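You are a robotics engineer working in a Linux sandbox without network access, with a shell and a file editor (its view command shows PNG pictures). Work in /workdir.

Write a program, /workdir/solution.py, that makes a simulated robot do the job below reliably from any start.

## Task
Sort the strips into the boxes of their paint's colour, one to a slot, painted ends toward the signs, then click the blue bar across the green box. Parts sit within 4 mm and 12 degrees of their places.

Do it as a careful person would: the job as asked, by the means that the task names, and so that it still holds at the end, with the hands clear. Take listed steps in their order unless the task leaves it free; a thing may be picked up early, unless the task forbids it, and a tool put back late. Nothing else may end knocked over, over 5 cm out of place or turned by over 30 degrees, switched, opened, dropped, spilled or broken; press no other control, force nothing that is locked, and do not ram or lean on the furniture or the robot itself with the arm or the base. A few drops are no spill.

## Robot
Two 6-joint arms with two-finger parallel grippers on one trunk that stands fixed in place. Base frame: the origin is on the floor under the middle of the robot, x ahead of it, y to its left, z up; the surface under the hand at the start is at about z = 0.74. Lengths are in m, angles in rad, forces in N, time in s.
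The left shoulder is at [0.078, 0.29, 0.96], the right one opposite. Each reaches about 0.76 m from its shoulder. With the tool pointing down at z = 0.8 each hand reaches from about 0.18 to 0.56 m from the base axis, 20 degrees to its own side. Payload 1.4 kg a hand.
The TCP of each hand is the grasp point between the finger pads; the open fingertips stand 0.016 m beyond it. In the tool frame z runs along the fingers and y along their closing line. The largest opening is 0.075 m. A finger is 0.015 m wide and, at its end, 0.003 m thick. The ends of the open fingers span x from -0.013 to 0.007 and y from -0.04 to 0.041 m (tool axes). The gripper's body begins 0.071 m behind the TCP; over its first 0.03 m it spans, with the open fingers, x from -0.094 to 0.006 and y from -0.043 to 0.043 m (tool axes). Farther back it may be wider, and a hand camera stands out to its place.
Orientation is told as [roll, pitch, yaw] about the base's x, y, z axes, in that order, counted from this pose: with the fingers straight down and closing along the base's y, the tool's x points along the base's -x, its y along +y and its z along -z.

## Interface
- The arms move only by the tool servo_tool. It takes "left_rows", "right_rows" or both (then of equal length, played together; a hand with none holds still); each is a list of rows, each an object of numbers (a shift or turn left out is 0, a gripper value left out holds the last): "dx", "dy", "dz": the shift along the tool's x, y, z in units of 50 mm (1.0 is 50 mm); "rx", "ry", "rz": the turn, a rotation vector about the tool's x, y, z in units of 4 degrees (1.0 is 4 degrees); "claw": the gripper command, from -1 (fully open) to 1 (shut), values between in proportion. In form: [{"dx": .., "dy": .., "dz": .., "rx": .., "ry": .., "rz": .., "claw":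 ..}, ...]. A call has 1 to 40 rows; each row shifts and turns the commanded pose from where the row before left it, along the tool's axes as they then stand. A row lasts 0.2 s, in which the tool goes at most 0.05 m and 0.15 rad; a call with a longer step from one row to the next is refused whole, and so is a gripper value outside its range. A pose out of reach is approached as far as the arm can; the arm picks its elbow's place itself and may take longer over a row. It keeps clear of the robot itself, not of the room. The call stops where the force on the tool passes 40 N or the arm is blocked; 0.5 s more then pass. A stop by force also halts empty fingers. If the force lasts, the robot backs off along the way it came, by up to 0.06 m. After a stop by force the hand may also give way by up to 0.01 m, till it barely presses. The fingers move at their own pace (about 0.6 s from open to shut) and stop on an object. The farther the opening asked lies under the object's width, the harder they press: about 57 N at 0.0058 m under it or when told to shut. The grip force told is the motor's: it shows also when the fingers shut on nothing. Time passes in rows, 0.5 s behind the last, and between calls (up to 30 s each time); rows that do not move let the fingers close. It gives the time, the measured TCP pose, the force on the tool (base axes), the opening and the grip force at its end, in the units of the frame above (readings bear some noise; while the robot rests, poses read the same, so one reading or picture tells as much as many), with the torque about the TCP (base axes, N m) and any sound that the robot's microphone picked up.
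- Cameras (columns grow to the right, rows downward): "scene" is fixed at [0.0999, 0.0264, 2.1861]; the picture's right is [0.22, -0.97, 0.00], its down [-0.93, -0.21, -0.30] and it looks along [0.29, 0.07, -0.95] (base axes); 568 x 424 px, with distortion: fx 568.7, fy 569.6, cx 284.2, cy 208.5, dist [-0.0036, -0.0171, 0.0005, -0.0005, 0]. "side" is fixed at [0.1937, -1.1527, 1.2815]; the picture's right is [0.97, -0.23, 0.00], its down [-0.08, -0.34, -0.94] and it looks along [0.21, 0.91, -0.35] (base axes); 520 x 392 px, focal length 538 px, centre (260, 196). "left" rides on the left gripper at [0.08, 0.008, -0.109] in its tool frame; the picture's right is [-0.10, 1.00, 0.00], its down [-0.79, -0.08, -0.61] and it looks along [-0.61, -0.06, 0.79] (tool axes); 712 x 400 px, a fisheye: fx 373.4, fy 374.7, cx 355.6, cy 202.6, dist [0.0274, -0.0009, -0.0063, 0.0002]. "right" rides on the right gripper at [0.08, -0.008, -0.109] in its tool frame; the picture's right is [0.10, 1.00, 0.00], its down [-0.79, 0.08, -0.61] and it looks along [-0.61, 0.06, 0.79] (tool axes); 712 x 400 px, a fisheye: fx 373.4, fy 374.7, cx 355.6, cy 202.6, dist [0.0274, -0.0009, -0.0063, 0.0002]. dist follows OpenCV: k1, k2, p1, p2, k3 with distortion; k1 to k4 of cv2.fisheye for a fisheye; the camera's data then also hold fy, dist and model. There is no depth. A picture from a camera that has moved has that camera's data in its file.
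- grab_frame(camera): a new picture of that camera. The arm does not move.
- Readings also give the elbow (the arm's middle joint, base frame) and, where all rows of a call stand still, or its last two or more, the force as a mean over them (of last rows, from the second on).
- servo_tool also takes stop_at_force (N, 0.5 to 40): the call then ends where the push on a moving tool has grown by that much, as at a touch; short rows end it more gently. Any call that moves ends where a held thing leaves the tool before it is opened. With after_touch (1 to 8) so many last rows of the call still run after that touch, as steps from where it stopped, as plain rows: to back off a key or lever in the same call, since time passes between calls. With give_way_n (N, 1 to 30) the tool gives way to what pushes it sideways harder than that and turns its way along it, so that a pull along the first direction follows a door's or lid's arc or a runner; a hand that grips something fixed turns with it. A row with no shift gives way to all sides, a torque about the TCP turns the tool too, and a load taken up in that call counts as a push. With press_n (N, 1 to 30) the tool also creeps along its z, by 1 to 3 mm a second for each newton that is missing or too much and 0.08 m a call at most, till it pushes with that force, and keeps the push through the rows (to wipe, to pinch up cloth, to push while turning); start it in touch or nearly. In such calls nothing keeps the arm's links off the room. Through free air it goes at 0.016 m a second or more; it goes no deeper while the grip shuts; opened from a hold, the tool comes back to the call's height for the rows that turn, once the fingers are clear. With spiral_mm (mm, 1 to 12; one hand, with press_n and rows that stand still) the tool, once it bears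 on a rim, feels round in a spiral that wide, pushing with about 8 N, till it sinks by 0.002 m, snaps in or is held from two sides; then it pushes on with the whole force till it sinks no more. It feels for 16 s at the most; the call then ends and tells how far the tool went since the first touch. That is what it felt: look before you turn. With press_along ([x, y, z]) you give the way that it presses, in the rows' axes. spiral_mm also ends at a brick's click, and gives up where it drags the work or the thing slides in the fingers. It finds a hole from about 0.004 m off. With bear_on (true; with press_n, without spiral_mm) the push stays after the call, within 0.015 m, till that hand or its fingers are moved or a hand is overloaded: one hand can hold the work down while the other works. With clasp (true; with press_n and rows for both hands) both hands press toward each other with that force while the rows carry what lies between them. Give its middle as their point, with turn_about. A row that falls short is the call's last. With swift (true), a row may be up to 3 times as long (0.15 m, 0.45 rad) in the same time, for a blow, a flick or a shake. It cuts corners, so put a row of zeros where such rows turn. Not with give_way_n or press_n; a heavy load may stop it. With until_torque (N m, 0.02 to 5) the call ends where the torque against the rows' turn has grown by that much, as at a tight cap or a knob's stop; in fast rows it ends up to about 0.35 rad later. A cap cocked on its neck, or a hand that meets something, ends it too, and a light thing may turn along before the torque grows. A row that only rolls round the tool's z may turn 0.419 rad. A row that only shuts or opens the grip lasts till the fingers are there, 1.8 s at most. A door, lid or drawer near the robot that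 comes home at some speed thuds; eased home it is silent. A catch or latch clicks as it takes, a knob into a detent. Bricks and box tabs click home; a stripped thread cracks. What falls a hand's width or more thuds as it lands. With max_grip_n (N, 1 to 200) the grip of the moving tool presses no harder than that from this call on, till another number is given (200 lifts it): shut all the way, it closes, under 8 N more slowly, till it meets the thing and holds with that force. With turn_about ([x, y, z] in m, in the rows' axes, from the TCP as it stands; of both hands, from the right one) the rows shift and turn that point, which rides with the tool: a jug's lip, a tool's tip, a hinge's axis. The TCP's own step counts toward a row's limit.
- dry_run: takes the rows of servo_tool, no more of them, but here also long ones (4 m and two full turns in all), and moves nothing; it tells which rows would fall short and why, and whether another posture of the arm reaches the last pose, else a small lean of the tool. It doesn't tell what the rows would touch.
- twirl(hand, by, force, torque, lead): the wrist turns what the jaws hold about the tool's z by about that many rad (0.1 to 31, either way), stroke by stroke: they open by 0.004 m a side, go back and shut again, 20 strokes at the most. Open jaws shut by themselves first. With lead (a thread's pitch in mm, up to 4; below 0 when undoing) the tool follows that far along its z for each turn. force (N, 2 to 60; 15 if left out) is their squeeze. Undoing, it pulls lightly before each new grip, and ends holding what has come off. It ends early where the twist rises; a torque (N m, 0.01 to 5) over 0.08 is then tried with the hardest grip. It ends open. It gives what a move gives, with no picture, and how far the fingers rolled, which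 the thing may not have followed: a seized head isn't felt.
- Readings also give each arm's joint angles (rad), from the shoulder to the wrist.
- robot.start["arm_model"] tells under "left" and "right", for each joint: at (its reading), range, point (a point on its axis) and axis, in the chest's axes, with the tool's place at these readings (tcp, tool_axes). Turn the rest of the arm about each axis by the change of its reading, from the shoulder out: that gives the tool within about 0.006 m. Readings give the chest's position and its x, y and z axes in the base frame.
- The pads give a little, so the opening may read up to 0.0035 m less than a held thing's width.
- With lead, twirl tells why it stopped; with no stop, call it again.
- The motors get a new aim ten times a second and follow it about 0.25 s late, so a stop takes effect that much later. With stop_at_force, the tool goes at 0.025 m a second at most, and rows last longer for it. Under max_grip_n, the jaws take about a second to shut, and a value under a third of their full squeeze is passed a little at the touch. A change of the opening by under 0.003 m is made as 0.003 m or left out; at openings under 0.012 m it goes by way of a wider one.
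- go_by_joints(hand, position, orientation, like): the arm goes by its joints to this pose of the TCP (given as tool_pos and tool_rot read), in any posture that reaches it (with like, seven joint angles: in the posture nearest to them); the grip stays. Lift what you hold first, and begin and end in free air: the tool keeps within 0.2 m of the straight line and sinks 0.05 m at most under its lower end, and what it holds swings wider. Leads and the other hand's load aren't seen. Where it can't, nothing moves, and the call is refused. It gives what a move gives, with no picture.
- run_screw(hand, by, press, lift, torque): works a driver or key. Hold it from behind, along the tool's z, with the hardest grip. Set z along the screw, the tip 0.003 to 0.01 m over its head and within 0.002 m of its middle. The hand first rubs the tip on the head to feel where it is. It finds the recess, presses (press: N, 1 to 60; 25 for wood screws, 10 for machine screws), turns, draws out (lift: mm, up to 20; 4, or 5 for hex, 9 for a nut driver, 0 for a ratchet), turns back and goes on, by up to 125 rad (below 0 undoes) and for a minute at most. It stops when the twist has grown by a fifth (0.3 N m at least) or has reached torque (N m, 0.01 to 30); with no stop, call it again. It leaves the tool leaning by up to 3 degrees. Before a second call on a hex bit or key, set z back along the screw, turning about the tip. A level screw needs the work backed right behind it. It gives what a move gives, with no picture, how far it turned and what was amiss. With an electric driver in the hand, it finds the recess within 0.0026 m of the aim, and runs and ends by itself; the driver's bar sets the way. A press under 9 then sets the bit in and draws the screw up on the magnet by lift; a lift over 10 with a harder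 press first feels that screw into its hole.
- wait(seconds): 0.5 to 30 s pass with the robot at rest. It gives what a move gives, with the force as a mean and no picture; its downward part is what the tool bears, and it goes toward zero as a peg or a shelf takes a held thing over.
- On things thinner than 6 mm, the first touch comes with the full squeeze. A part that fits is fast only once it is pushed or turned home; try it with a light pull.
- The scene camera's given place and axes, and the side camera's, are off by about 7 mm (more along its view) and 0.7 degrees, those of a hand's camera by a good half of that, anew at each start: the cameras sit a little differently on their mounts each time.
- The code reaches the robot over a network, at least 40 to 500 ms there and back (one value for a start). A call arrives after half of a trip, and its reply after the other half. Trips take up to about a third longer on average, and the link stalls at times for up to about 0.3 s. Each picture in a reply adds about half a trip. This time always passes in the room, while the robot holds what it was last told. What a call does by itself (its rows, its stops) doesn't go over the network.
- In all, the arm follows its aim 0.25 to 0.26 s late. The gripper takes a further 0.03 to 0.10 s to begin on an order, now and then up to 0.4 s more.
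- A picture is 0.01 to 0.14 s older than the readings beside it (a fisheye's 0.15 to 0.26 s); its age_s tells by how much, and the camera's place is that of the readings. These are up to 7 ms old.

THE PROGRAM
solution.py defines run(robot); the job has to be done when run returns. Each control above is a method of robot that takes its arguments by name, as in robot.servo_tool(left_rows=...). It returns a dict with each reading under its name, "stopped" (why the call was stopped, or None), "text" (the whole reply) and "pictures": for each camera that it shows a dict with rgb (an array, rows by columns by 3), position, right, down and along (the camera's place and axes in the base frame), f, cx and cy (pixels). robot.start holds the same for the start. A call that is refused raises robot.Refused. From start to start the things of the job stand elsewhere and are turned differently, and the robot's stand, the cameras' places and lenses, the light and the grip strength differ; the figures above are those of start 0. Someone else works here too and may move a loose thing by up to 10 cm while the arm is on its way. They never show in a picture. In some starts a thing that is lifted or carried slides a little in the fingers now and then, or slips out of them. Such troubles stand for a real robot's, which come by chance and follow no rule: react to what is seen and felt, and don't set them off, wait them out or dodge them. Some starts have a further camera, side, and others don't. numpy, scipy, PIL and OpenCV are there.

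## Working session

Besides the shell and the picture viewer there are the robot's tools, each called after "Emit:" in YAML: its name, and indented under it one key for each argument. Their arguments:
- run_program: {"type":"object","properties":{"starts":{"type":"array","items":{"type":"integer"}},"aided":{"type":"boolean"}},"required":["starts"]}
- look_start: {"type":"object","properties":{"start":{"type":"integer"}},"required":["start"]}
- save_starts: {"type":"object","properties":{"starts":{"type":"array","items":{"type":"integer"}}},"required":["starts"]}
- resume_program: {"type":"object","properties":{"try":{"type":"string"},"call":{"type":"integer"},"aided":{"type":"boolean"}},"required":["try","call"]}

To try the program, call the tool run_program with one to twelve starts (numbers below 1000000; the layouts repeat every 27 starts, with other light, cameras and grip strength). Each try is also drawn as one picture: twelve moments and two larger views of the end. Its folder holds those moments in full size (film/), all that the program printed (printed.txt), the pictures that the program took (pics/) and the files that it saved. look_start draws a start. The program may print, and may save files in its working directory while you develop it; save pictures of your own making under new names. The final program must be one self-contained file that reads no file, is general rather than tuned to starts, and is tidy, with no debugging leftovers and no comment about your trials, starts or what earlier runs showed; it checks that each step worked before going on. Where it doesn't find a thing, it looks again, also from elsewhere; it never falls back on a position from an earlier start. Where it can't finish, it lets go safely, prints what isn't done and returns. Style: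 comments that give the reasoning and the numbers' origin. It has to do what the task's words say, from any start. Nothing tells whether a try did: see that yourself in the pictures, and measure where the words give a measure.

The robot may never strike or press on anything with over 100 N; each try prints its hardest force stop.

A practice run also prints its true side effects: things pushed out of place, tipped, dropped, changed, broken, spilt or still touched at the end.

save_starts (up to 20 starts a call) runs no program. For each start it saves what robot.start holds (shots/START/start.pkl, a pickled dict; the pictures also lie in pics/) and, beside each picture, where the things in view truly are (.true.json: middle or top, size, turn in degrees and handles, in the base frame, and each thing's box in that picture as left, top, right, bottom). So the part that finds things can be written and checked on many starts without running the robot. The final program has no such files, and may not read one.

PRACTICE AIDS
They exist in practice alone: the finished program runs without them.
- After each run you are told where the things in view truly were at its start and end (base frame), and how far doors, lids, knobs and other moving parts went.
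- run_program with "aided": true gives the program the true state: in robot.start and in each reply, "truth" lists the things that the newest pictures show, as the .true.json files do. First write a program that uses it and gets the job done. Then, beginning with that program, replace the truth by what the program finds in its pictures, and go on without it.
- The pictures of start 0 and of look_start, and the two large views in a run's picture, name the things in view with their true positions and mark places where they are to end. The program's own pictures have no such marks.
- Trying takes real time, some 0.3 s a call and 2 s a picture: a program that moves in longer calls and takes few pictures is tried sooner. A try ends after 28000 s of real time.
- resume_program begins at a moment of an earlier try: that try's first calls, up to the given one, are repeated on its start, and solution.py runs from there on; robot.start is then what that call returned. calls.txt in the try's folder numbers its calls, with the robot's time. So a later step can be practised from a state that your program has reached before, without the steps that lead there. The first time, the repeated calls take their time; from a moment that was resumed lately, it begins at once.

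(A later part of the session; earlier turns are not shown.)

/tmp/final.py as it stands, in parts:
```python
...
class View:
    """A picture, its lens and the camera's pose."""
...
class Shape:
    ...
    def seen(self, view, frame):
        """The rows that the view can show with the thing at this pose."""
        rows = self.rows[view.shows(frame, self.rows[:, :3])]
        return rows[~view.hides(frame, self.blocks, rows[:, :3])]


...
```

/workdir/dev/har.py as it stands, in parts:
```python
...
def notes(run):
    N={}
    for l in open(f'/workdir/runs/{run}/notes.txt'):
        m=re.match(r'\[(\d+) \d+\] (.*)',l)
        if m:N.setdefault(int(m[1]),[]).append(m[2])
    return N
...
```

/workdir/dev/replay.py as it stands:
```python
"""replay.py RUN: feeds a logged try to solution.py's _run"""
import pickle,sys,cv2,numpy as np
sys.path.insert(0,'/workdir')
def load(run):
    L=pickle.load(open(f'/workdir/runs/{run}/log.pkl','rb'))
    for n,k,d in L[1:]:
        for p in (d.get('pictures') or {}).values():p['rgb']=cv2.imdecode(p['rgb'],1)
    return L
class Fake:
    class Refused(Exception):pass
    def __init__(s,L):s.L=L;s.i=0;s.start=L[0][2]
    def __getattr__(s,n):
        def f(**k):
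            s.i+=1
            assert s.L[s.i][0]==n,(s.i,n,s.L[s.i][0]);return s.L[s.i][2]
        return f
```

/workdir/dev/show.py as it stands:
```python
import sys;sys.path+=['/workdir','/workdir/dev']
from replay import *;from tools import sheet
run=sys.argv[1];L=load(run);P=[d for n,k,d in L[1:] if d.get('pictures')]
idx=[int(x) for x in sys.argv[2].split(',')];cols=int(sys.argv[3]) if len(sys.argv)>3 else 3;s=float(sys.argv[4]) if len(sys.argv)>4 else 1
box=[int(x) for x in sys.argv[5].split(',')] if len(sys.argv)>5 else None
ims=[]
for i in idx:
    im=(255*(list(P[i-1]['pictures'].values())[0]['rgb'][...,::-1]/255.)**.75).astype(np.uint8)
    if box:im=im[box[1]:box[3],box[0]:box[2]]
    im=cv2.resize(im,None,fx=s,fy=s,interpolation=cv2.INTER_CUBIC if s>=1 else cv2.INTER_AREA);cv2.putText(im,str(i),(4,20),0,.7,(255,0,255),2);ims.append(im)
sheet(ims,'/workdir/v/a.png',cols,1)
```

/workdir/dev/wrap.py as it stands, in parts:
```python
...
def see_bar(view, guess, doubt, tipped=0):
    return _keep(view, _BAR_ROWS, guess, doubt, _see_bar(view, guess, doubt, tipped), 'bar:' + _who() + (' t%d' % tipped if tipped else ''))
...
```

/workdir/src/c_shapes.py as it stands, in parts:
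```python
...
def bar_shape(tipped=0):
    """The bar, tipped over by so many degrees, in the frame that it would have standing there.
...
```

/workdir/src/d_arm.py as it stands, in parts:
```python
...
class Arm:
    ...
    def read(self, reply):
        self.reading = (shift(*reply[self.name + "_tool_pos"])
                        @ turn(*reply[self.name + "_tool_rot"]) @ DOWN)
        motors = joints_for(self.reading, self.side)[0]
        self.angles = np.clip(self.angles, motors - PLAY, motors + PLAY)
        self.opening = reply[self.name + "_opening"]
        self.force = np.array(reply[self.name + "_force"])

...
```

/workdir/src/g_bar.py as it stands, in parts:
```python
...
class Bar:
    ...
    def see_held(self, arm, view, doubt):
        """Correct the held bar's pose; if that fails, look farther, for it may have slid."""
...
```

```bash
cd /workdir && cat src/c_shapes.py; ls dev; cat dev/wrap.py
```

```text
# ---------------------------------------------------------------------------------- the hand

# Corners of the finger at +y, counted from its inner face: the tip's edge, the inner face's back
# and front edges, the outer outline, and points that close its shadow in the picture.
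FINGER = np.array([[5.6, 0, 16.5], [6.0, 2.1, 16.6], [-6.1, -0.4, 12.7], [-42.6, 1.6, -29.6],
                   [7.0, -0.3, 9.0], [7.8, 3.4, -57.9], [7.2, 3.0, 13.2], [7.4, 7.5, -12.7],
                   [7.6, 25.0, -55.0], [7.8, 24.8, -64.1], [7, 25, -90], [7, 0, -90],
                   [-50, 0, -60], [-2, 0, 17]])
TIP = FINGER[0] * MM  # the lowest corner of a finger that leans ahead
# Balls (x, y, z, radius) that enclose that finger, and the gripper's rail, the wrist and the
# camera.  Measured in side-camera pictures.
FINGER_BALLS = np.array([(4, 0, 13, 3), (3, 0.5, 2, 5), (2, 1.5, -10, 6), (1, 3.5, -20, 7),
                         (0, 7, -31, 8), (0, 12, -42, 8), (0, 16, -55, 9), (-20, 3.5, -20, 7),
                         (-18, 9, -36, 8), (-35, 9, -35, 8), (-22, 16, -55, 9), (-45, 16, -55, 9),
                         (-65, 17, -62, 10), (-85, 17, -62, 10)]) * MM
PALM_BALLS = np.array([(x, y, -78, 9) for x in (0, -22, -44, -65, -86) for y in (-35, 35)]
                      + [(-43, 0, -120, 30), (-43, 0, -166, 36), (45, 0, -118, 12),
                         (88, 0, -120, 22)]) * MM


def hand_balls(tool, opening=35 * MM):
    """The centres and radii of the hand's balls, for a tool pose or a stack of them."""
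    finger = FINGER_BALLS + [0, opening / 2, 0, 0]
    balls = np.r_[finger, finger * [1, -1, 1, 1], PALM_BALLS]
    centres = balls[:, :3] @ np.swapaxes(tool[..., :3, :3], -1, -2) + tool[..., None, :3, 3]
    return centres, balls[:, 3]


def finger_corners(opening):
    return [(FINGER + [0, opening / MM / 2, 0]) * [1, side, 1] for side in (1, -1)]


def finger_shape(opening):
    """The tips weigh most: it is they that have to be placed."""
    shape = Shape()
    for corner in finger_corners(opening):
        for start, end, weight, spacing in ((0, 1, 3, 0.5), (2, 3, 1, 2), (4, 5, 0.3, 2),
                                            (6, 7, 1, 1), (7, 8, 1, 1), (8, 9, 0.5, 1)):
            shape.edge(corner[start], corner[end], weight=weight, spacing=spacing)
    return shape


def finger_shadow(view, tool, opening):
    """The pixels that the fingers and the gripper's rail cover, with 3 to spare."""
    mask = np.zeros(view.blind.shape, np.uint8)
    for corners in finger_corners(opening):
        pixels = view.pixels(tool, corners * MM).round().astype(np.int32)
        for part in ([0, 1, 2, 3, 4, 5, 6, 7, 13], [3, 5, 7, 8, 9, 10, 11, 12]):
            cv2.fillConvexPoly(mask, cv2.convexHull(pixels[part]), 1)
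    mask[int(view.pixels(tool, [7 * MM, 0, -60 * MM])[1]):] = 1
    return cv2.dilate(mask, np.ones((7, 7))) > 0


def hold(back, depth, tilt, roll=0.0):
    """The tool in a long thing's frame: the fingertips are so far before and below its middle."""
    return turn(roll) @ shift(-back, 0, -depth) @ tilted(tilt) @ shift(*-TIP)


def withdrawn(thing, grip, by):
    """The tool drawn back from its grip, across the thing and along the fingers' faces."""
    way = np.cross([1, 0, 0], grip[:3, 1])
    return thing @ shift(*by * way * np.sign(way[2])) @ grip


# ---------------------------------------------------------------------------------- the things

HALF_STRIP, STRIP_MIDDLE, STRIP_SIDE = 86, 6, 1.1  # half its length, height and thickness
BORDER = 41  # the paint begins this far from a strip's middle
PITCH, COMB = 22, 56  # from slot to slot, and from the middle to each of the two combs
COMBS = np.array([[-COMB, 0, 0], [COMB, 0, 0]]) * MM
RACK_SLOTS = (3.5 - np.arange(8)) * PITCH
RACK_SEAT = 26  # height of a strip's middle in a rack
BOXES = {"yellow": (163, 4), "green": (0, 8), "red": (-163, 4)}  # y of the middle, slots
BOX_SLOTS = {colour: y + ((count - 1) / 2 - np.arange(count)) * PITCH
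             for colour, (y, count) in BOXES.items()}
BOX_FOOT = 5.5  # the boxes' frame lies this far above the table, in their mounting plate
BOX_SEAT, RIM, NOTCH, SIGN = 21, 35, 27.3, 60  # heights in that frame
HALF_BAR, BAR_SIDE, BEAM = 102.2, 11, 8  # half the length, width and height of the bar's beam
BAR_MIDDLE, BAR_SEAT = 16, 36.3  # height of the beam's middle on its legs, and in the notches
BAR_HEIGHTS = {0: BAR_MIDDLE, 90: BAR_SIDE, -90: BAR_SIDE, 180: BEAM}  # that height when tipped
BAR_ENDS = np.array([[-HALF_BAR, 0, 0], [HALF_BAR, 0, 0]]) * MM
BAR_LINE = np.linspace(*BAR_ENDS, 9)

# How the things look from above, for spot.
BOX_PATCHES = [(colour, 90, y - count * PITCH / 2 - 10, y + count * PITCH / 2 + 10)
               for colour, (y, count) in BOXES.items()]
RACK_PATCHES = [("brown", 80, -90, 90)]
STRIP_PATCHES = [("light", HALF_STRIP, -3, 3)]
BAR_PATCHES = [("blue", 102, -14, 14)]  # its top and one side
ANY_YAW = np.arange(0, 180, 2) * DEG

# What the hand has to keep clear of, as blocks between two corners.  The signs count as thick, or
# they would slip through between the balls that stand for the hand.
BOX_BULK = np.array([[(-104, -221, -99), (104, 221, 2)], [(-91, -218, -99), (91, 218, RIM)]]
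                    + [[(70, y - 43, -99), (93, y + 43, SIGN)] for y, _ in BOXES.values()]) * MM
RACK_BULK = np.array([[(-95, -93, -99), (60, 93, 9)], [(-87, -92, -99), (87, 92, 32)]]) * MM
BOARD_BULK = np.array([[(0, -212, -99), (300, 212, 80)], [(45, -212, -99), (300, 212, 262)]]) * MM
BODY_BULK = np.array([[(-200, -500, 0), (175, 500, 860)]]) * MM  # as dry_run tells it


def clearance(frame, bulk, points):
    """How far each point lies outside a thing's blocks."""
    points = carry(inverse(frame), points)[..., None, :]
    outside = np.maximum(bulk[:, 0] - points, points - bulk[:, 1])
    return (np.linalg.norm(outside.clip(0), axis=-1) + outside.max(-1).clip(None, 0)).min(-1)


def add_combs(shape, slots, y0, y1, foot, top, mouth):
    """Two combs, 8 mm thick.  mouth is half a slot's width at the top."""
    for x in (-COMB, COMB):
        shape.block(x - 4, x + 4, y0, y1, 0, top - 4)
        shape.edge((x - 4, y0, foot), (x - 4, y1, foot), (-1, 0, 0), weight=0.4)
        for start, end in zip(np.r_[slots + mouth, y0], np.r_[y1, slots - mouth]):
            shape.face(x - 4, x + 4, start, end, top, "xX")
            shape.face(x - 4, x + 4, start, end, top, "yY", spacing=3)


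def add_strip(shape, y, z):
    """A strip on edge.  Only its top shows well: the sides mirror what is around them."""
    outline = (-HALF_STRIP, HALF_STRIP, y - STRIP_SIDE, y + STRIP_SIDE)
    shape.face(*outline, z + STRIP_MIDDLE, "yY")
    shape.block(*outline, z - STRIP_MIDDLE, z + STRIP_MIDDLE)


def strip_shape(ends=False):
    """One strip; if asked, with its ends and the border of its paint, which lies toward +x."""
    shape = Shape()
    add_strip(shape, 0, 0)
    if ends:
        side, top = STRIP_SIDE, STRIP_MIDDLE
        shape.face(-HALF_STRIP, HALF_STRIP, -side, side, top, "xX", weight=3, spacing=0.5)
        shape.edge((BORDER, -side, top), (BORDER, side, top), weight=3, spacing=0.5)
    return shape


def rack_shape(filled):
    """A rack with strips in these slots."""
    shape = Shape()
    shape.face(-94.7, 60, -92.2, 92.2, 8.6, "xyY", lighter=0)
    add_combs(shape, RACK_SLOTS, -91, 91, 8.6, 29.3, 3.45)
    for y in filled:
        add_strip(shape, y, RACK_SEAT)
    return shape


def boxes_shape(filled=()):
    """The three boxes on their plate, with strips in these slots.  Faint edges weigh less."""
    shape = Shape()
    inner, outer, plate, floor, half_sign = 88, 90.4, 2, 4.4, 42.25
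    for colour, (y, count) in BOXES.items():
        near, far = count * PITCH / 2 + 7, count * PITCH / 2 + 10.2
        shape.face(-outer, outer, y - far, y + far, RIM, "xX")
        shape.face(-inner, inner, y - near, y + near, RIM, "xX", lighter=-1)
        walls = [(-inner, inner, RIM)]
        if colour == "green":
            walls = [(-inner, -12, RIM), (-10.5, 10.5, NOTCH), (12, inner, RIM)]
        for x0, x1, top in walls:
            for y0, y1 in ((y - far, y - near), (y + near, y + far)):
                shape.face(x0, x1, y0, y1, top, "yY")
                shape.block(x0, x1, y0, y1, 0, top)
        for x0, x1, top in ((-outer, -inner, RIM), (inner, outer, RIM), (-outer, outer, floor)):
            shape.block(x0, x1, y - far, y + far, 0, top)
        shape.face(-outer, outer, y - far, y + far, plate, lighter=0, weight=0.5)
        shape.face(-inner, inner, y - near, y + near, floor, weight=0.3)
        add_combs(shape, BOX_SLOTS[colour], y - near, y + near, floor, 24, 3.15)
        sign = [(outer, y + side * half_sign, z)
                for side, z in ((1, RIM), (1, SIGN), (-1, SIGN), (-1, RIM))]
        for start, end in zip(sign, sign[1:]):
            shape.edge(start, end, weight=0.3)
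        shape.block(outer, outer + 2, y - half_sign, y + half_sign, RIM, SIGN)
    shape.face(-104, 104, -220.8, 220.8, plate, weight=0.5)
    for y in filled:
        add_strip(shape, y, BOX_SEAT)
    return shape


def board_shape():
    """The instruction board's white face, which leans back from its foot by 30 degrees."""
    shape = Shape()
    corners = [(0, -211.3, 0), (0, 211.3, 0), (149, 211.3, 262), (149, -211.3, 262)]
    for start, end in zip(corners, corners[1:] + corners[:1]):
        shape.edge(start, end, np.mean(corners, 0) - start, spacing=8)
    return shape


def lying(tipped):
    """The pose of a bar that is tipped over by so many degrees, told from where it would stand."""
    return shift(z=(BAR_HEIGHTS[tipped] - BAR_MIDDLE) * MM) @ turn(tipped * DEG)


def bar_shape(tipped=0):
    """The bar, tipped over by so many degrees, in the frame that it would have standing there.
    The ends weigh most: they alone tell where it lies lengthwise."""
    shape = Shape()
    for z, sides, weight, spacing in ((BEAM, "xX", 1, 1.5), (BEAM, "yY", 0.3, 4),
                                      (-BEAM, "yY", 0.15, 4), (-BAR_MIDDLE, "xX", 0.5, 2)):
        shape.face(-HALF_BAR, HALF_BAR, -BAR_SIDE, BAR_SIDE, z, sides, 0, weight=weight,
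                   spacing=spacing)
    shape.block(-HALF_BAR, HALF_BAR, -BAR_SIDE, BAR_SIDE, -BEAM, BEAM)
    for x in (-HALF_BAR, HALF_BAR):  # its legs, which are 2.5 mm thick
        inner = x - np.sign(x) * 2.5
        shape.block(*sorted((x, inner)), -BAR_SIDE, BAR_SIDE, -BAR_MIDDLE, BEAM)
        for y in (-BAR_SIDE, BAR_SIDE):
            shape.edge((x, y, -BAR_MIDDLE), (x, y, BEAM), weight=0.5, spacing=3)
        if tipped:  # only then their inner faces show
            for z in (-BEAM, -BAR_MIDDLE):
                shape.edge((inner, -BAR_SIDE, z), (inner, BAR_SIDE, z), spacing=1.5)
    shape.rows[:, :3] = carry(lying(tipped), shape.rows[:, :3])
    shape.rows[:, 3:6] = carry(turn(tipped * DEG), shape.rows[:, 3:6])
    shape.blocks = np.sort(carry(lying(tipped), shape.blocks), axis=1)
    return shape


def see_bar(view, guess, doubt, tipped=0):
    """As fit, first with all but the bar blacked out.  That blurs its outline by a pixel, which
    is 5 mm in range, so the picture itself has the last word."""
    shape = bar_shape(tipped)
    bar, blue_share = fit(view.only_blue(), shape, guess, doubt)
    bar, share = refine(view, shape, bar, guess, doubt, (3, 2, 2))
    return bar, min(blue_share, share)


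def paint_seen(view, rack):
    """For each slot, colour and end (far, near): how many points of that paint show."""
    colours = view.colours()
    points = np.array([[(end * x, y, RACK_SEAT + STRIP_MIDDLE)
                        for x in range(BORDER + 7, HALF_STRIP - 4, 3)]
                       for y in RACK_SLOTS for end in (1, -1)]) * MM
    pixels, shown = view.pixels(rack, points), view.shows(rack, points)
    return np.stack([(sample(colours[colour], pixels) * shown).sum(1).reshape(-1, 2)
                     for colour in BOXES], 1)


def paint_named(votes):
    """A slot's colour, and whether its painted end points ahead."""
    colour, end = np.unravel_index(np.argmax(votes), votes.shape)
    return list(BOXES)[colour], end == 0


def lengthwise(view, strip, within=60):
    """Slide a lone strip's pose along its line to where its top shows bare metal and paint.

    Returns that pose and the turn (none or half) that points its x toward the paint.  The top is
    the lightest point across the line.  Its saturation is 0.1 where bare and 0.35 where painted.
    """
    x, y = np.mgrid[-HALF_STRIP - within:HALF_STRIP + within, -8:8.1:0.5]
    points = np.dstack([x, y, np.full_like(x, STRIP_MIDDLE)]) * MM
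    colour = sample(view.balanced(), view.pixels(strip, points))
    light = colour.max(2)
    top = colour[np.arange(len(x)), np.argmax(light * (abs(y) <= 1.5), 1)]
    paint = np.ptp(top, axis=1) > 0.2 * top.max(1) + 8
    bare = (top.max(1) > 1.4 * np.median(light, 1) + 10) & ~paint
    shown = view.shows(strip, points.mean(1))
    painted = np.arange(-HALF_STRIP, HALF_STRIP) >= BORDER
    scores = np.array([np.correlate((2 * bare - 1) * shown, ~part)
                       + np.correlate((2 * paint - 1) * shown, part)
                       for part in (painted, painted[::-1])])
    slides = np.arange(-within, within + 1)
    way, k = np.unravel_index(np.argmax(scores - abs(slides) / 50), scores.shape)
    # Points that agree less those that don't: a strip gives over 0.8 of all that show.
    if scores[way, k] <= 0.65 * shown[k:k + len(painted)].sum():
        raise Trouble("a strip does not stand where it was")
    return strip @ shift(slides[k] * MM), (NO_TURN, HALF_TURN)[way]


def near_end(view, strip, within=4.5):
    """How far along the strip its bare end shows from where it should; 0 if it doesn't show.

    The end face mirrors its surroundings.  If they are dark or coloured, the whiteness rises at
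    its upper edge; else it rises at the lower one, which counts less, for a rim may hide it.
    Where no end is, grain and reflections give rises of about 0.1 a millimetre.
    """
    offsets, rise = np.arange(-within, within, 0.1), 0
    for z, weight in ((STRIP_MIDDLE, 1), (-STRIP_MIDDLE, 0.6)):
        points = np.stack(np.broadcast_arrays(offsets - HALF_STRIP, [[-0.4], [0], [0.4]], z), -1)
        white = sample(view.image, view.pixels(strip, points * MM)).mean(0).min(1)
        rise += 10 * weight * gaussian_filter1d(np.log(white + 30), 3, order=1).clip(0)
    return offsets[np.argmax(rise)] * MM if rise.max() > 0.18 else 0.0
ba.py
bar_views.pkl
base0.py
boxviews.pkl
cap.py
ends.py
ev.pkl
fal.py
fal2.py
fal3.py
fin.py
fing.pkl
fing.py
fing0.py
fing2.py
geo.py
har.py
kin.py
lay.pkl
lay.py
lay2.py
lay3.py
lay4.pkl
lay4.py
lying.pkl
lying.py
lying_res.pkl
n.sh
obs.pkl
obs.py
obs2.py
obs3.py
ov.py
p_fric.py
p_ik.py
rack.py
rackviews.pkl
replay.py
rp.py
s.sh
scenes.pkl
se.py
show.py
slips.py
stand2.py
stand3.py
stand4.py
stand5.py
stand6.py
t1.py
t10.py
t11.py
t12.py
t13.py
t14.py
t14b.py
t15.py
t16.py
t17.py
t18.py
t19.py
t2.py
t20.py
t21.py
t22.py
t23.py
t24.py
t24s.py
t25.py
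t26.py
t27.py
t28.py
t29.py
t3.py
t30.py
t31.py
t32.py
t33.py
t34.py
t35.py
t36.py
t37.py
t38.py
t39.py
t4.py
t40.py
t41.py
t42.py
t43.py
t44.py
t45.py
t46.py
t47.py
t48.py
t49.py
t5.py
t50.py
t51.py
t52.py
t6.py
t7.py
t8.py
t9.py
t_bar.py
t_drag.py
t_drag2.py
t_drop.py
t_drop2.py
t_flat.py
t_fp.py
t_fp2.py
t_go.py
t_ho.py
t_ho2.py
t_ho3.py
t_ho4.py
t_lay.py
t_pull.py
t_res.py
t_run.py
t_tip.py
t_tip2.py
track.pkl
track2.pkl
trk.py
votes.pkl
wrap.py


# ---- development wrapper
import pickle as _pk, traceback as _tb
np.set_printoptions(precision=4, suppress=True, linewidth=200)
_LOG = []
_TXT = []
def note(*a):
    _TXT.append('[%d %.0f] ' % (_Proxy.npic, _Proxy.time) + ' '.join(str(np.round(x, 2)) if isinstance(x, (np.ndarray, float, np.floating)) else str(x) for x in a))
class _Proxy:
    npic = 0; time = 0
    def __init__(s, r):
        s._r = r; s.start = r.start; s.Refused = r.Refused; _LOG.append(('start', {}, r.start))
    def __getattr__(s, n):
        f = getattr(s._r, n)
        def g(**k):
            r = f(**k); d = dict(r)
            if d.get('pictures'):
                _Proxy.npic += 1
                d['pictures'] = {c: dict(p, rgb=cv2.imencode('.png', p['rgb'])[1]) for c, p in d['pictures'].items()}
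            _Proxy.time = r.get('time', _Proxy.time)
            if r.get('stopped') or 'out of reach' in r.get('text', ''): note('STOP', r.get('stopped'), [l for l in r['text'].split('\n') if 'reach' in l])
            for key in r:
                if 'sound' in key or 'hear' in key: note('SOUND', key, r[key])
            _LOG.append((n, k, d)); return r
        return g
import sys as _sys
_FITS = []
def _who(n=2):
    f = _sys._getframe(n)
    while f.f_code.co_name in ('<genexpr>', '<listcomp>', 'best_of', 'w', 'fit', 'see_bar', '<dictcomp>'): f = f.f_back
    return f.f_code.co_name
_fit, _see_bar, _refine, _lengthwise, _near_end, _spot, _search = fit, see_bar, refine, lengthwise, near_end, spot, search
_BAR_ROWS = len(bar_shape().rows)
def _keep(view, rows, guess, doubt, r, what):
    note(what, r[1], to_step(inverse(guess) @ r[0]) * 1000, r[0][:3, 3] * 1000)
    _FITS.append(dict(pic=_Proxy.npic, camera=view.camera, blind=np.packbits(view.blind), screens=view.screens, rows=rows, guess=guess, doubt=doubt, frame=r[0], share=r[1])); return r
def fit(view, shape, guess, doubt):
    r = _fit(view, shape, guess, doubt); who = _who()
    return r if len(shape.rows) == _BAR_ROWS or who in ('sweep', 'best_in_row', 'find_board') else _keep(view, len(shape.rows), guess, doubt, r, 'fit:' + who)
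def see_bar(view, guess, doubt, tipped=0):
    return _keep(view, _BAR_ROWS, guess, doubt, _see_bar(view, guess, doubt, tipped), 'bar:' + _who() + (' t%d' % tipped if tipped else ''))
def refine(view, shape, frame, guess, doubt, *a):
    r = _refine(view, shape, frame, guess, doubt, *a)
    if _sys._getframe(1).f_code.co_name == 'take_up': note('touched', r[1], to_step(inverse(guess) @ r[0]) * 1000, r[0][:3, 3] * 1000)
    return r
def lengthwise(view, strip):
    r = _lengthwise(view, strip); note('lengthwise', (inverse(strip) @ r[0])[0, 3] * 1000, r[1] is NO_TURN); return r
def near_end(*a):
    r = _near_end(*a); note('end', r * 1000); return r
def spot(view, patches, *a):
    r = _spot(view, patches, *a); note('spot', patches[0][0], r[0][:2, 3] * 1000, np.arctan2(r[0][1, 0], r[0][0, 0]) / DEG, r[1]); return r
def search(*a):
    r = _search(*a); note('search', r[1]); return r
def _trouble(s, m):
    Exception.__init__(s, m); note('TROUBLE', _who(), m)
Trouble.__init__ = _trouble
def _trace(cls, name, after=None):
    f = getattr(cls, name)
    def w(s, *a, **k):
        if after is None: note('>', name, *[x.name if isinstance(x, Arm) else x[:3, 3] * 1000 if isinstance(x, np.ndarray) and x.shape == (4, 4) else x for x in a])
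        r = f(s, *a, **k)
        if after is not None: note('<', name, *after(s, r, a))
        return r
    setattr(cls, name, w)
for _c, _n in ((Strips, 'sort_one'), (Strips, 'take_up'), (Strips, 'place'), (Bar, 'drag'), (Bar, 'fetch'), (Bar, 'take'), (Bar, 'lay'), (Bar, 'turn_up'), (Bar, 'click'), (Table, 'put_down')): _trace(_c, _n)
_trace(Arm, 'press', lambda s, r, a: (r, s.tool[:3, 3] * 1000, s.force))
_trace(Table, 'calibrate', lambda s, r, a: [x.offsets * 1000 for x in s.arms])
_trace(Table, 'free_place', lambda s, r, a: (r[:3, 3] * 1000, np.arctan2(r[1, 0], r[0, 0]) / DEG))
_trace(Strips, 'take', lambda s, r, a: (to_step(inverse(a[0].held))[:3] * 1000,))
_share = Crossings.share
def _sh(s, within=1.0):
    r = _share(s, within)
    if within == 1.5: note('seated', r)
    return r
Crossings.share = _sh
_run = run
def run(robot):
    try:
        p = _Proxy(robot); _run(p); p.grab_frame(camera='scene')
    except BaseException:
        note(_tb.format_exc()); print(_tb.format_exc()[-600:])
    finally:
        open('notes.txt', 'w').write('\n'.join(_TXT) + '\n'); _pk.dump(_LOG, open('log.pkl', 'wb')); _pk.dump(_FITS, open('fits.pkl', 'wb'))
_trace(Table, 'find_board', lambda s, r, a: ([f[0][:3, 3] * 1000 for f in s.fixtures], s.arms[0].farthest * 1000))
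_trace(Bar, 'plan_passing', lambda s, r, a: (r[0][:3, 3] * 1000, s.tipped))
_trace(Bar, 'shut_on', lambda s, r, a: (a[0].name, a[0].opening * 1000, to_step(inverse(a[0].held))[:3] * 1000, a[0].force))
_trace(Bar, 'see_fallen', lambda s, r, a: (r[1], r[0][:3, 3] * 1000, Rotation.from_matrix(r[0][:3, :3]).as_euler('xyz') / DEG))
```

```bash
cd /workdir && python dev/show.py 049_start298 146,147,148,149,150,151,153,154 3 0.7
```

```text
(no output)
```

View /workdir/v/a.png

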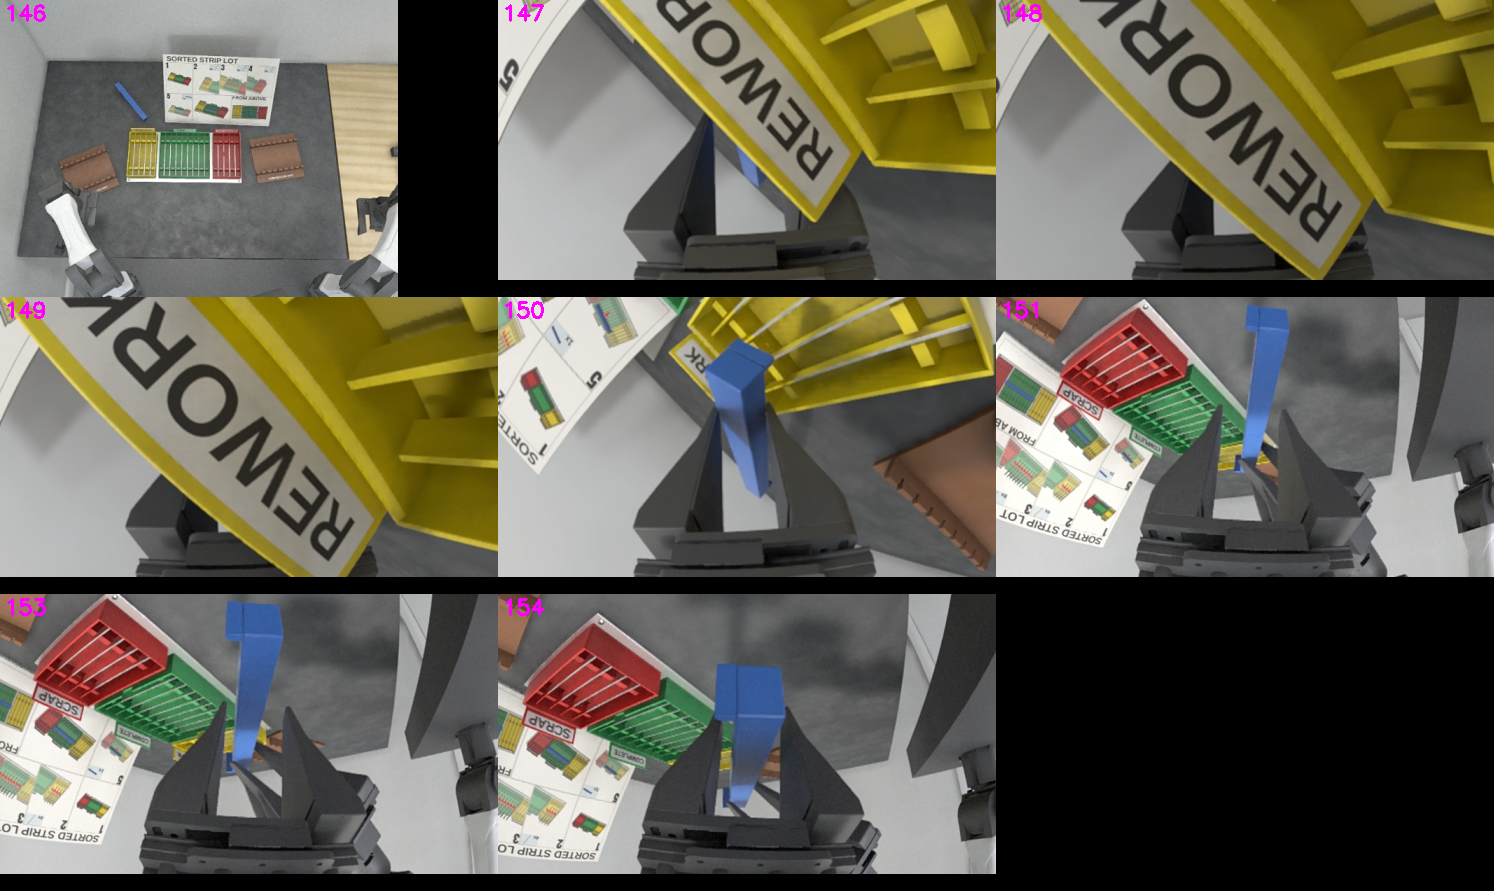

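```bash
cd /workdir && cat dev/replay.py | head -40; cat dev/lying.py; ls runs | wc -l; du -sh runs; df -h . | tail -1
```

```text
"""replay.py RUN: feeds a logged try to solution.py's _run"""
import pickle,sys,cv2,numpy as np
sys.path.insert(0,'/workdir')
def load(run):
    L=pickle.load(open(f'/workdir/runs/{run}/log.pkl','rb'))
    for n,k,d in L[1:]:
        for p in (d.get('pictures') or {}).values():p['rgb']=cv2.imdecode(p['rgb'],1)
    return L
class Fake:
    class Refused(Exception):pass
    def __init__(s,L):s.L=L;s.i=0;s.start=L[0][2]
    def __getattr__(s,n):
        def f(**k):
            s.i+=1
            assert s.L[s.i][0]==n,(s.i,n,s.L[s.i][0]);return s.L[s.i][2]
        return f
import sys,re
# condensed see_lying lines: best share and position per shape
from collections import OrderedDict
run=sys.argv[1];a,b=int(sys.argv[2]),int(sys.argv[3])
cur=None;acc=OrderedDict()
def flush():
    global acc
    if acc: print(cur,' | '.join('%s %.2f %s'%(k,v[0],v[1]) for k,v in acc.items()))
    acc=OrderedDict()
for l in open('runs/%s/notes.txt'%run):
    m=re.match(r'\[(\d+) (\d+)\] (.*)',l)
    if not m or not a<=int(m[1])<=b: continue
    mm=re.match(r'bar:(see_lying|see_fallen|find)( t-?\d+)? ([\d.]+) \[.*?\] \[(.*)\]',m[3])
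    if mm:
        key='[%s %s] %s'%(m[1],m[2],mm[1][:4])
        if key!=cur: flush();cur=key
        k=(mm[2] or 't0').strip();s=float(mm[3])
        if s>acc.get(k,(-1,))[0]: acc[k]=(s,','.join('%d'%round(float(x)) for x in mm[4].split()))
    elif not re.match('fit:|search|spot',m[3]):
        flush();print(re.sub(' +',' ',l.strip())[:130])
flush()
169
17G	runs
/dev/vda        252G   19G   63G  23% /
```

```bash
cd /workdir && cat src/[a-z]_*.py > /tmp/cur.py && cat > dev/held_votes.py <<'EOF'
import sys,glob,re,pickle,os,cv2,numpy as np
sys.path.insert(0,'/tmp');import cur as S
np.set_printoptions(precision=2,suppress=True,linewidth=200)
for d in sorted(glob.glob('runs/04*')+glob.glob('runs/039*')):
    if not os.path.exists(d+'/fits.pkl'): continue
    lines=open(d+'/notes.txt').read().split('\n')
    pics=[];f=False
    for l in lines:
        if '> fetch' in l: f=True
        elif 'TROUBLE' in l: f=False
        elif f and 'bar:see_held' in l:
            m=re.match(r'\[(\d+) \d+\] bar:see_held( t-?\d+)? ([\d.]+)',l); pics.append((int(m[1]),m[2],m[3])); f=False
    if not pics: continue
    F=pickle.load(open(d+'/fits.pkl','rb'));L=pickle.load(open(d+'/log.pkl','rb'))
    P=[x for x in L[1:] if x[2].get('pictures')]
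    for pic,t,s in pics:
        ft=[x for x in F if x['pic']==pic][0]
        p=dict(list(P[pic-1][2]['pictures'].values())[0]);p['rgb']=cv2.imdecode(p['rgb'],1)
        v=S.View(p,ft['camera']);v.blind=np.unpackbits(ft['blind']).reshape(v.blind.shape)>0
        r=[[S.see_bar(v,ft['guess'],w*ft['doubt'],tp)[1] for tp in S.BAR_HEIGHTS] for w in (1,2)]
        print(d[5:],pic,t,s,np.array(r[0]),np.array(r[1]),len(S.bar_shape().seen(v,ft['guess'])),flush=True)
EOF
python dev/held_votes.py
```

```text
039_start297 22 None 0.87 [0.87 0.45 0.51 0.63] [0.9  0.5  0.51 0.63] 122
039_start297 31 None 0.92 [0.92 0.58 0.54 0.59] [0.92 0.53 0.55 0.58] 132
039_start300 24 None 0.76 [0.76 0.53 0.45 0.51] [0.76 0.53 0.36 0.48] 164
039_start300 34 None 0.94 [0.94 0.58 0.61 0.47] [0.94 0.59 0.61 0.55] 108
039_start307 30 None 0.82 [0.82 0.58 0.52 0.61] [0.81 0.57 0.53 0.61] 192
039_start311 23 None 0.99 [0.99 0.57 0.6  0.71] [0.99 0.68 0.6  0.71] 118
040_start297 26 None 0.9 [0.9  0.63 0.6  0.56] [0.85 0.59 0.55 0.54] 123
040_start297 33 None 0.97 [0.97 0.59 0.58 0.58] [0.97 0.57 0.59 0.52] 109
040_start300 25 None 0.75 [0.75 0.52 0.45 0.47] [0.75 0.58 0.45 0.47] 163
040_start300 44  t-90 0.98 [0.83 0.2  0.98 0.42] [0.83 0.42 0.99 0.41] 61
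040_start300 58  t180 0.94 [0.96 0.59 0.55 0.94] [1.   0.59 0.55 0.94] 81
040_start300 67  t-90 0.86 [0.84 0.54 0.86 0.58] [0.84 0.27 0.99 0.41] 58
040_start300 77  t180 0.96 [0.89 0.7  0.67 0.96] [0.94 0.69 0.65 0.97] 47
040_start300 87  t-90 1.0 [0.83 0.25 1.   0.35] [0.83 0.12 0.98 0.37] 59
040_start300 93 None 0.88 [0.88 0.58 0.53 0.57] [0.9  0.57 0.52 0.96] 81
040_start300 102  t-90 0.93 [0.79 0.17 0.93 0.36] [0.79 0.36 0.91 0.35] 60
040_start300 113  t180 0.7 [0.98 0.49 0.45 0.7 ] [0.97 0.46 0.2  0.71] 81
040_start300 122  t-90 0.94 [0.83 0.18 0.94 0.38] [0.83 0.17 0.95 0.33] 60
040_start300 133  t180 0.97 [0.9  0.66 0.54 0.97] [0.95 0.57 0.7  0.96] 51
040_start300 143  t-90 1.0 [0.79 0.09 1.   0.47] [0.79 0.36 0.98 0.53] 60
040_start300 153  t180 0.95 [0.89 0.68 0.5  0.95] [0.99 0.65 0.71 0.96] 48
040_start300 162  t-90 0.79 [0.84 0.16 0.79 0.41] [0.84 0.47 0.94 0.35] 60
040_start307 26 None 0.79 [0.79 0.52 0.46 0.58] [0.8  0.51 0.46 0.58] 185
040_start307 35  t90 0.94 [0.77 0.94 0.54 0.49] [0.79 0.89 0.38 0.39] 65
040_start307 43  t180 0.94 [0.99 0.33 0.6  0.94] [0.98 0.21 0.6  0.94] 76
040_start312 22 None 0.33 [0.33 0.4  0.46 0.36] [0.24 0.38 0.47 0.36] 97
040_start312 26 None 0.93 [0.93 0.5  0.39 0.67] [0.96 0.24 0.43 0.89] 53
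040_start312 118 None 0.95 [0.95 0.48 0.48 0.75] [0.96 0.12 0.49 0.92] 90
040_start312 139  t90 0.97 [0.84 0.97 0.62 0.52] [0.85 0.99 0.38 0.4 ] 59
040_start320 22 None 0.86 [0.86 0.46 0.55 0.5 ] [0.87 0.51 0.55 0.5 ] 181
041_start297 22 None 0.94 [0.94 0.56 0.57 0.64] [0.87 0.56 0.57 0.64] 125
041_start297 34 None 0.96 [0.96 0.38 0.28 0.37] [0.96 0.34 0.17 0.36] 85
041_start297 44 None 0.92 [0.92 0.56 0.57 0.54] [0.91 0.54 0.6  0.54] 123
041_start297 53  t90 0.83 [0.78 0.83 0.95 0.31] [0.78 0.81 0.95 0.38] 59
041_start297 67  t180 0.91 [0.9  0.65 0.59 0.91] [0.96 0.65 0.6  0.91] 109
041_start297 76  t-90 0.94 [0.76 0.43 0.94 0.26] [0.76 0.35 1.   0.34] 59
041_start300 24 None 0.76 [0.76 0.53 0.44 0.51] [0.77 0.53 0.44 0.52] 164
041_start300 36  t-90 0.78 [0.58 0.76 0.78 0.32] [0.41 0.75 0.8  0.4 ] 101
041_start300 41  t90 0.69 [0.82 0.69 0.8  0.31] [0.82 0.69 1.   0.37] 60
041_start300 46  t180 0.77 [0.6  0.33 0.58 0.77] [0.99 0.28 0.59 0.81] 86
041_start300 57 None 0.98 [0.98 0.5  0.37 0.42] [0.98 0.52 0.47 0.49] 79
041_start302 23 None 0.87 [0.87 0.51 0.49 0.44] [0.87 0.5  0.42 0.45] 160
041_start302 36 None 0.98 [0.98 0.56 0.47 0.7 ] [0.96 0.56 0.47 0.71] 96
041_start302 49 None 0.93 [0.93 0.34 0.46 0.45] [0.82 0.31 0.31 0.55] 84
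041_start312 22 None 0.61 [0.61 0.28 0.44 0.24] [0.84 0.33 0.42 0.27] 169
041_start312 36  t180 0.88 [0.7  0.6  0.55 0.88] [0.58 0.6  0.51 0.9 ] 86
042_start540 155 None 0.87 [0.87 0.62 0.59 0.58] [0.87 0.62 0.58 0.58] 174
042_start543 165 None 0.81 [0.81 0.53 0.46 0.57] [0.8  0.5  0.45 0.58] 155
042_start545 156 None 0.91 [0.91 0.54 0.39 0.64] [0.9  0.81 0.88 0.67] 120
042_start547 162 None 0.98 [0.98 0.62 0.58 0.69] [0.98 0.62 0.56 0.68] 118
042_start549 162 None 1.0 [1.   0.68 0.71 0.62] [0.99 0.69 0.71 0.63] 110
042_start550 165 None 0.85 [0.85 0.54 0.6  0.49] [0.85 0.56 0.58 0.54] 191
042_start554 185 None 1.0 [1.   0.53 0.54 0.65] [1.   0.5  0.54 0.65] 94
042_start555 149 None 0.28 [0.28 0.24 0.46 0.48] [0.37 0.24 0.37 0.42] 83
042_start555 153 None 0.84 [0.84 0.43 0.3  0.41] [0.94 0.42 0.14 0.41] 87
042_start561 178 None 0.95 [0.95 0.46 0.46 0.67] [0.95 0.49 0.46 0.67] 104
042_start563 196 None 0.89 [0.89 0.54 0.51 0.47] [0.89 0.54 0.47 0.47] 193
042_start566 152 None 0.86 [0.86 0.57 0.61 0.61] [0.86 0.57 0.65 0.61] 157
045_start541 178 None 0.8 [0.8  0.45 0.63 0.55] [0.81 0.47 0.68 0.45] 191
045_start542 154 None 0.88 [0.88 0.56 0.53 0.61] [0.88 0.59 0.46 0.61] 168
045_start544 170 None 0.81 [0.81 0.65 0.53 0.55] [0.81 0.64 0.52 0.54] 105
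045_start546 171 None 0.91 [0.91 0.61 0.66 0.67] [0.94 0.52 0.66 0.67] 129
045_start548 171 None 0.96 [0.96 0.6  0.61 0.65] [0.96 0.62 0.61 0.65] 113
045_start553 155 None 0.99 [0.99 0.52 0.53 0.65] [0.99 0.64 0.52 0.64] 98
045_start556 169 None 0.87 [0.87 0.55 0.65 0.56] [0.87 0.59 0.65 0.43] 178
045_start557 291  t180 0.99 [0.62 0.52 0.52 0.99] [0.93 0.37 0.52 1.  ] 64
045_start558 173 None 0.9 [0.9  0.55 0.55 0.62] [0.9  0.55 0.56 0.61] 106
045_start559 150 None 0.86 [0.86 0.51 0.53 0.55] [0.86 0.51 0.52 0.57] 121
045_start560 164 None 0.77 [0.77 0.54 0.56 0.58] [0.77 0.6  0.55 0.58] 178
046_start557 35  t180 0.78 [0.73 0.61 0.58 0.78] [0.71 0.61 0.58 0.8 ] 95
047_start297 24 None 0.91 [0.91 0.51 0.57 0.64] [0.9  0.55 0.55 0.65] 123
047_start297 33 None 0.89 [0.89 0.32 0.17 0.4 ] [0.98 0.33 0.15 0.39] 80
047_start300 24 None 0.79 [0.79 0.52 0.44 0.41] [0.77 0.53 0.38 0.45] 167
047_start300 39  t-90 0.82 [0.8  0.79 0.82 0.49] [0.81 0.79 0.81 0.55] 102
047_start303 22 None 0.94 [0.94 0.54 0.52 0.61] [0.94 0.53 0.52 0.62] 122
047_start303 31 None 0.99 [0.99 0.41 0.46 0.38] [0.99 0.58 0.58 0.59] 84
047_start303 39 None 0.98 [0.98 0.54 0.51 0.36] [0.98 0.54 0.51 0.56] 83
047_start307 83  t90 0.56 [0.67 0.56 0.6  0.48] [0.86 0.39 0.59 0.66] 42
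047_start307 90  t90 0.95 [0.81 0.95 0.47 0.34] [0.76 0.96 0.49 0.29] 50
047_start311 23 None 0.97 [0.97 0.64 0.53 0.7 ] [0.97 0.64 0.53 0.7 ] 101
047_start311 71 None 1.0 [1.   0.23 0.31 0.4 ] [0.88 0.28 0.18 0.4 ] 83
047_start314 25 None 0.72 [0.72 0.53 0.57 0.51] [0.73 0.53 0.56 0.53] 109
047_start318 23 None 0.91 [0.91 0.58 0.64 0.62] [0.92 0.59 0.64 0.62] 180
047_start318 38  t90 0.91 [0.75 0.91 0.99 0.87] [0.75 0.92 0.98 0.86] 51
047_start321 22 None 0.93 [0.93 0.56 0.57 0.56] [0.92 0.52 0.55 0.56] 106
047_start321 32  t90 0.74 [0.7  0.74 0.5  0.47] [0.75 0.75 0.47 0.62] 114
048_start557 32  t180 0.86 [0.93 0.52 0.59 0.86] [0.92 0.61 0.59 0.84] 99
048_start557 63  t90 0.9 [0.81 0.9  0.66 0.52] [0.81 0.87 0.66 0.69] 88
048_start557 78  t-90 0.96 [0.76 0.45 0.96 0.39] [0.76 0.28 0.96 0.3 ] 78
048_start557 105 None 0.96 [0.96 0.44 0.18 0.59] [0.96 0.4  0.15 0.59] 93
048_start557 113  t-90 0.83 [0.81 0.93 0.83 0.38] [0.81 0.95 0.8  0.36] 59
049_start298 150  t-90 0.67 [0.8  0.47 0.67 0.41] [0.8  0.54 0.67 0.37] 182
049_start298 173  t-90 0.86 [0.67 0.82 0.86 0.44] [0.67 0.84 0.85 0.45] 61
049_start301 160 None 0.86 [0.86 0.57 0.52 0.53] [0.86 0.57 0.51 0.53] 192
049_start301 170  t90 0.45 [0.81 0.45 0.96 0.51] [0.82 0.6  0.58 0.34] 76
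049_start301 188  t90 0.72 [0.82 0.72 0.9  0.48] [0.75 0.8  0.96 0.33] 59
049_start301 203 None 0.69 [0.69 0.45 0.47 0.48] [0.74 0.45 0.53 0.44] 102
049_start307 190 None 0.74 [0.74 0.41 0.46 0.43] [0.74 0.53 0.63 0.43] 162
049_start307 202 None 0.87 [0.87 0.6  0.56 0.45] [0.87 0.59 0.55 0.58] 95
049_start307 217  t-90 0.8 [0.85 0.48 0.8  0.51] [0.85 0.48 0.8  0.54] 78
049_start307 230 None 0.89 [0.89 0.54 0.41 0.29] [0.99 0.51 0.29 0.39] 99
049_start311 160 None 0.98 [0.98 0.56 0.57 0.7 ] [0.99 0.67 0.58 0.7 ] 117
049_start311 168 None 0.79 [0.79 0.18 0.4  0.57] [0.67 0.17 0.3  0.83] 85
049_start311 195  t180 0.89 [0.8  0.68 0.54 0.89] [0.81 0.74 0.69 0.89] 97
049_start316 160 None 0.89 [0.89 0.5  0.54 0.59] [0.89 0.55 0.54 0.59] 120
049_start316 170 None 0.92 [0.92 0.4  0.6  0.35] [0.91 0.47 0.29 0.55] 84
049_start322 161 None 0.75 [0.75 0.46 0.62 0.59] [0.85 0.45 0.65 0.46] 161
049_start322 175 None 0.89 [0.89 0.28 0.53 0.55] [0.9  0.43 0.45 0.6 ] 101
049_start322 190 None 0.99 [0.99 0.3  0.43 0.42] [0.98 0.3  0.44 0.4 ] 81
```

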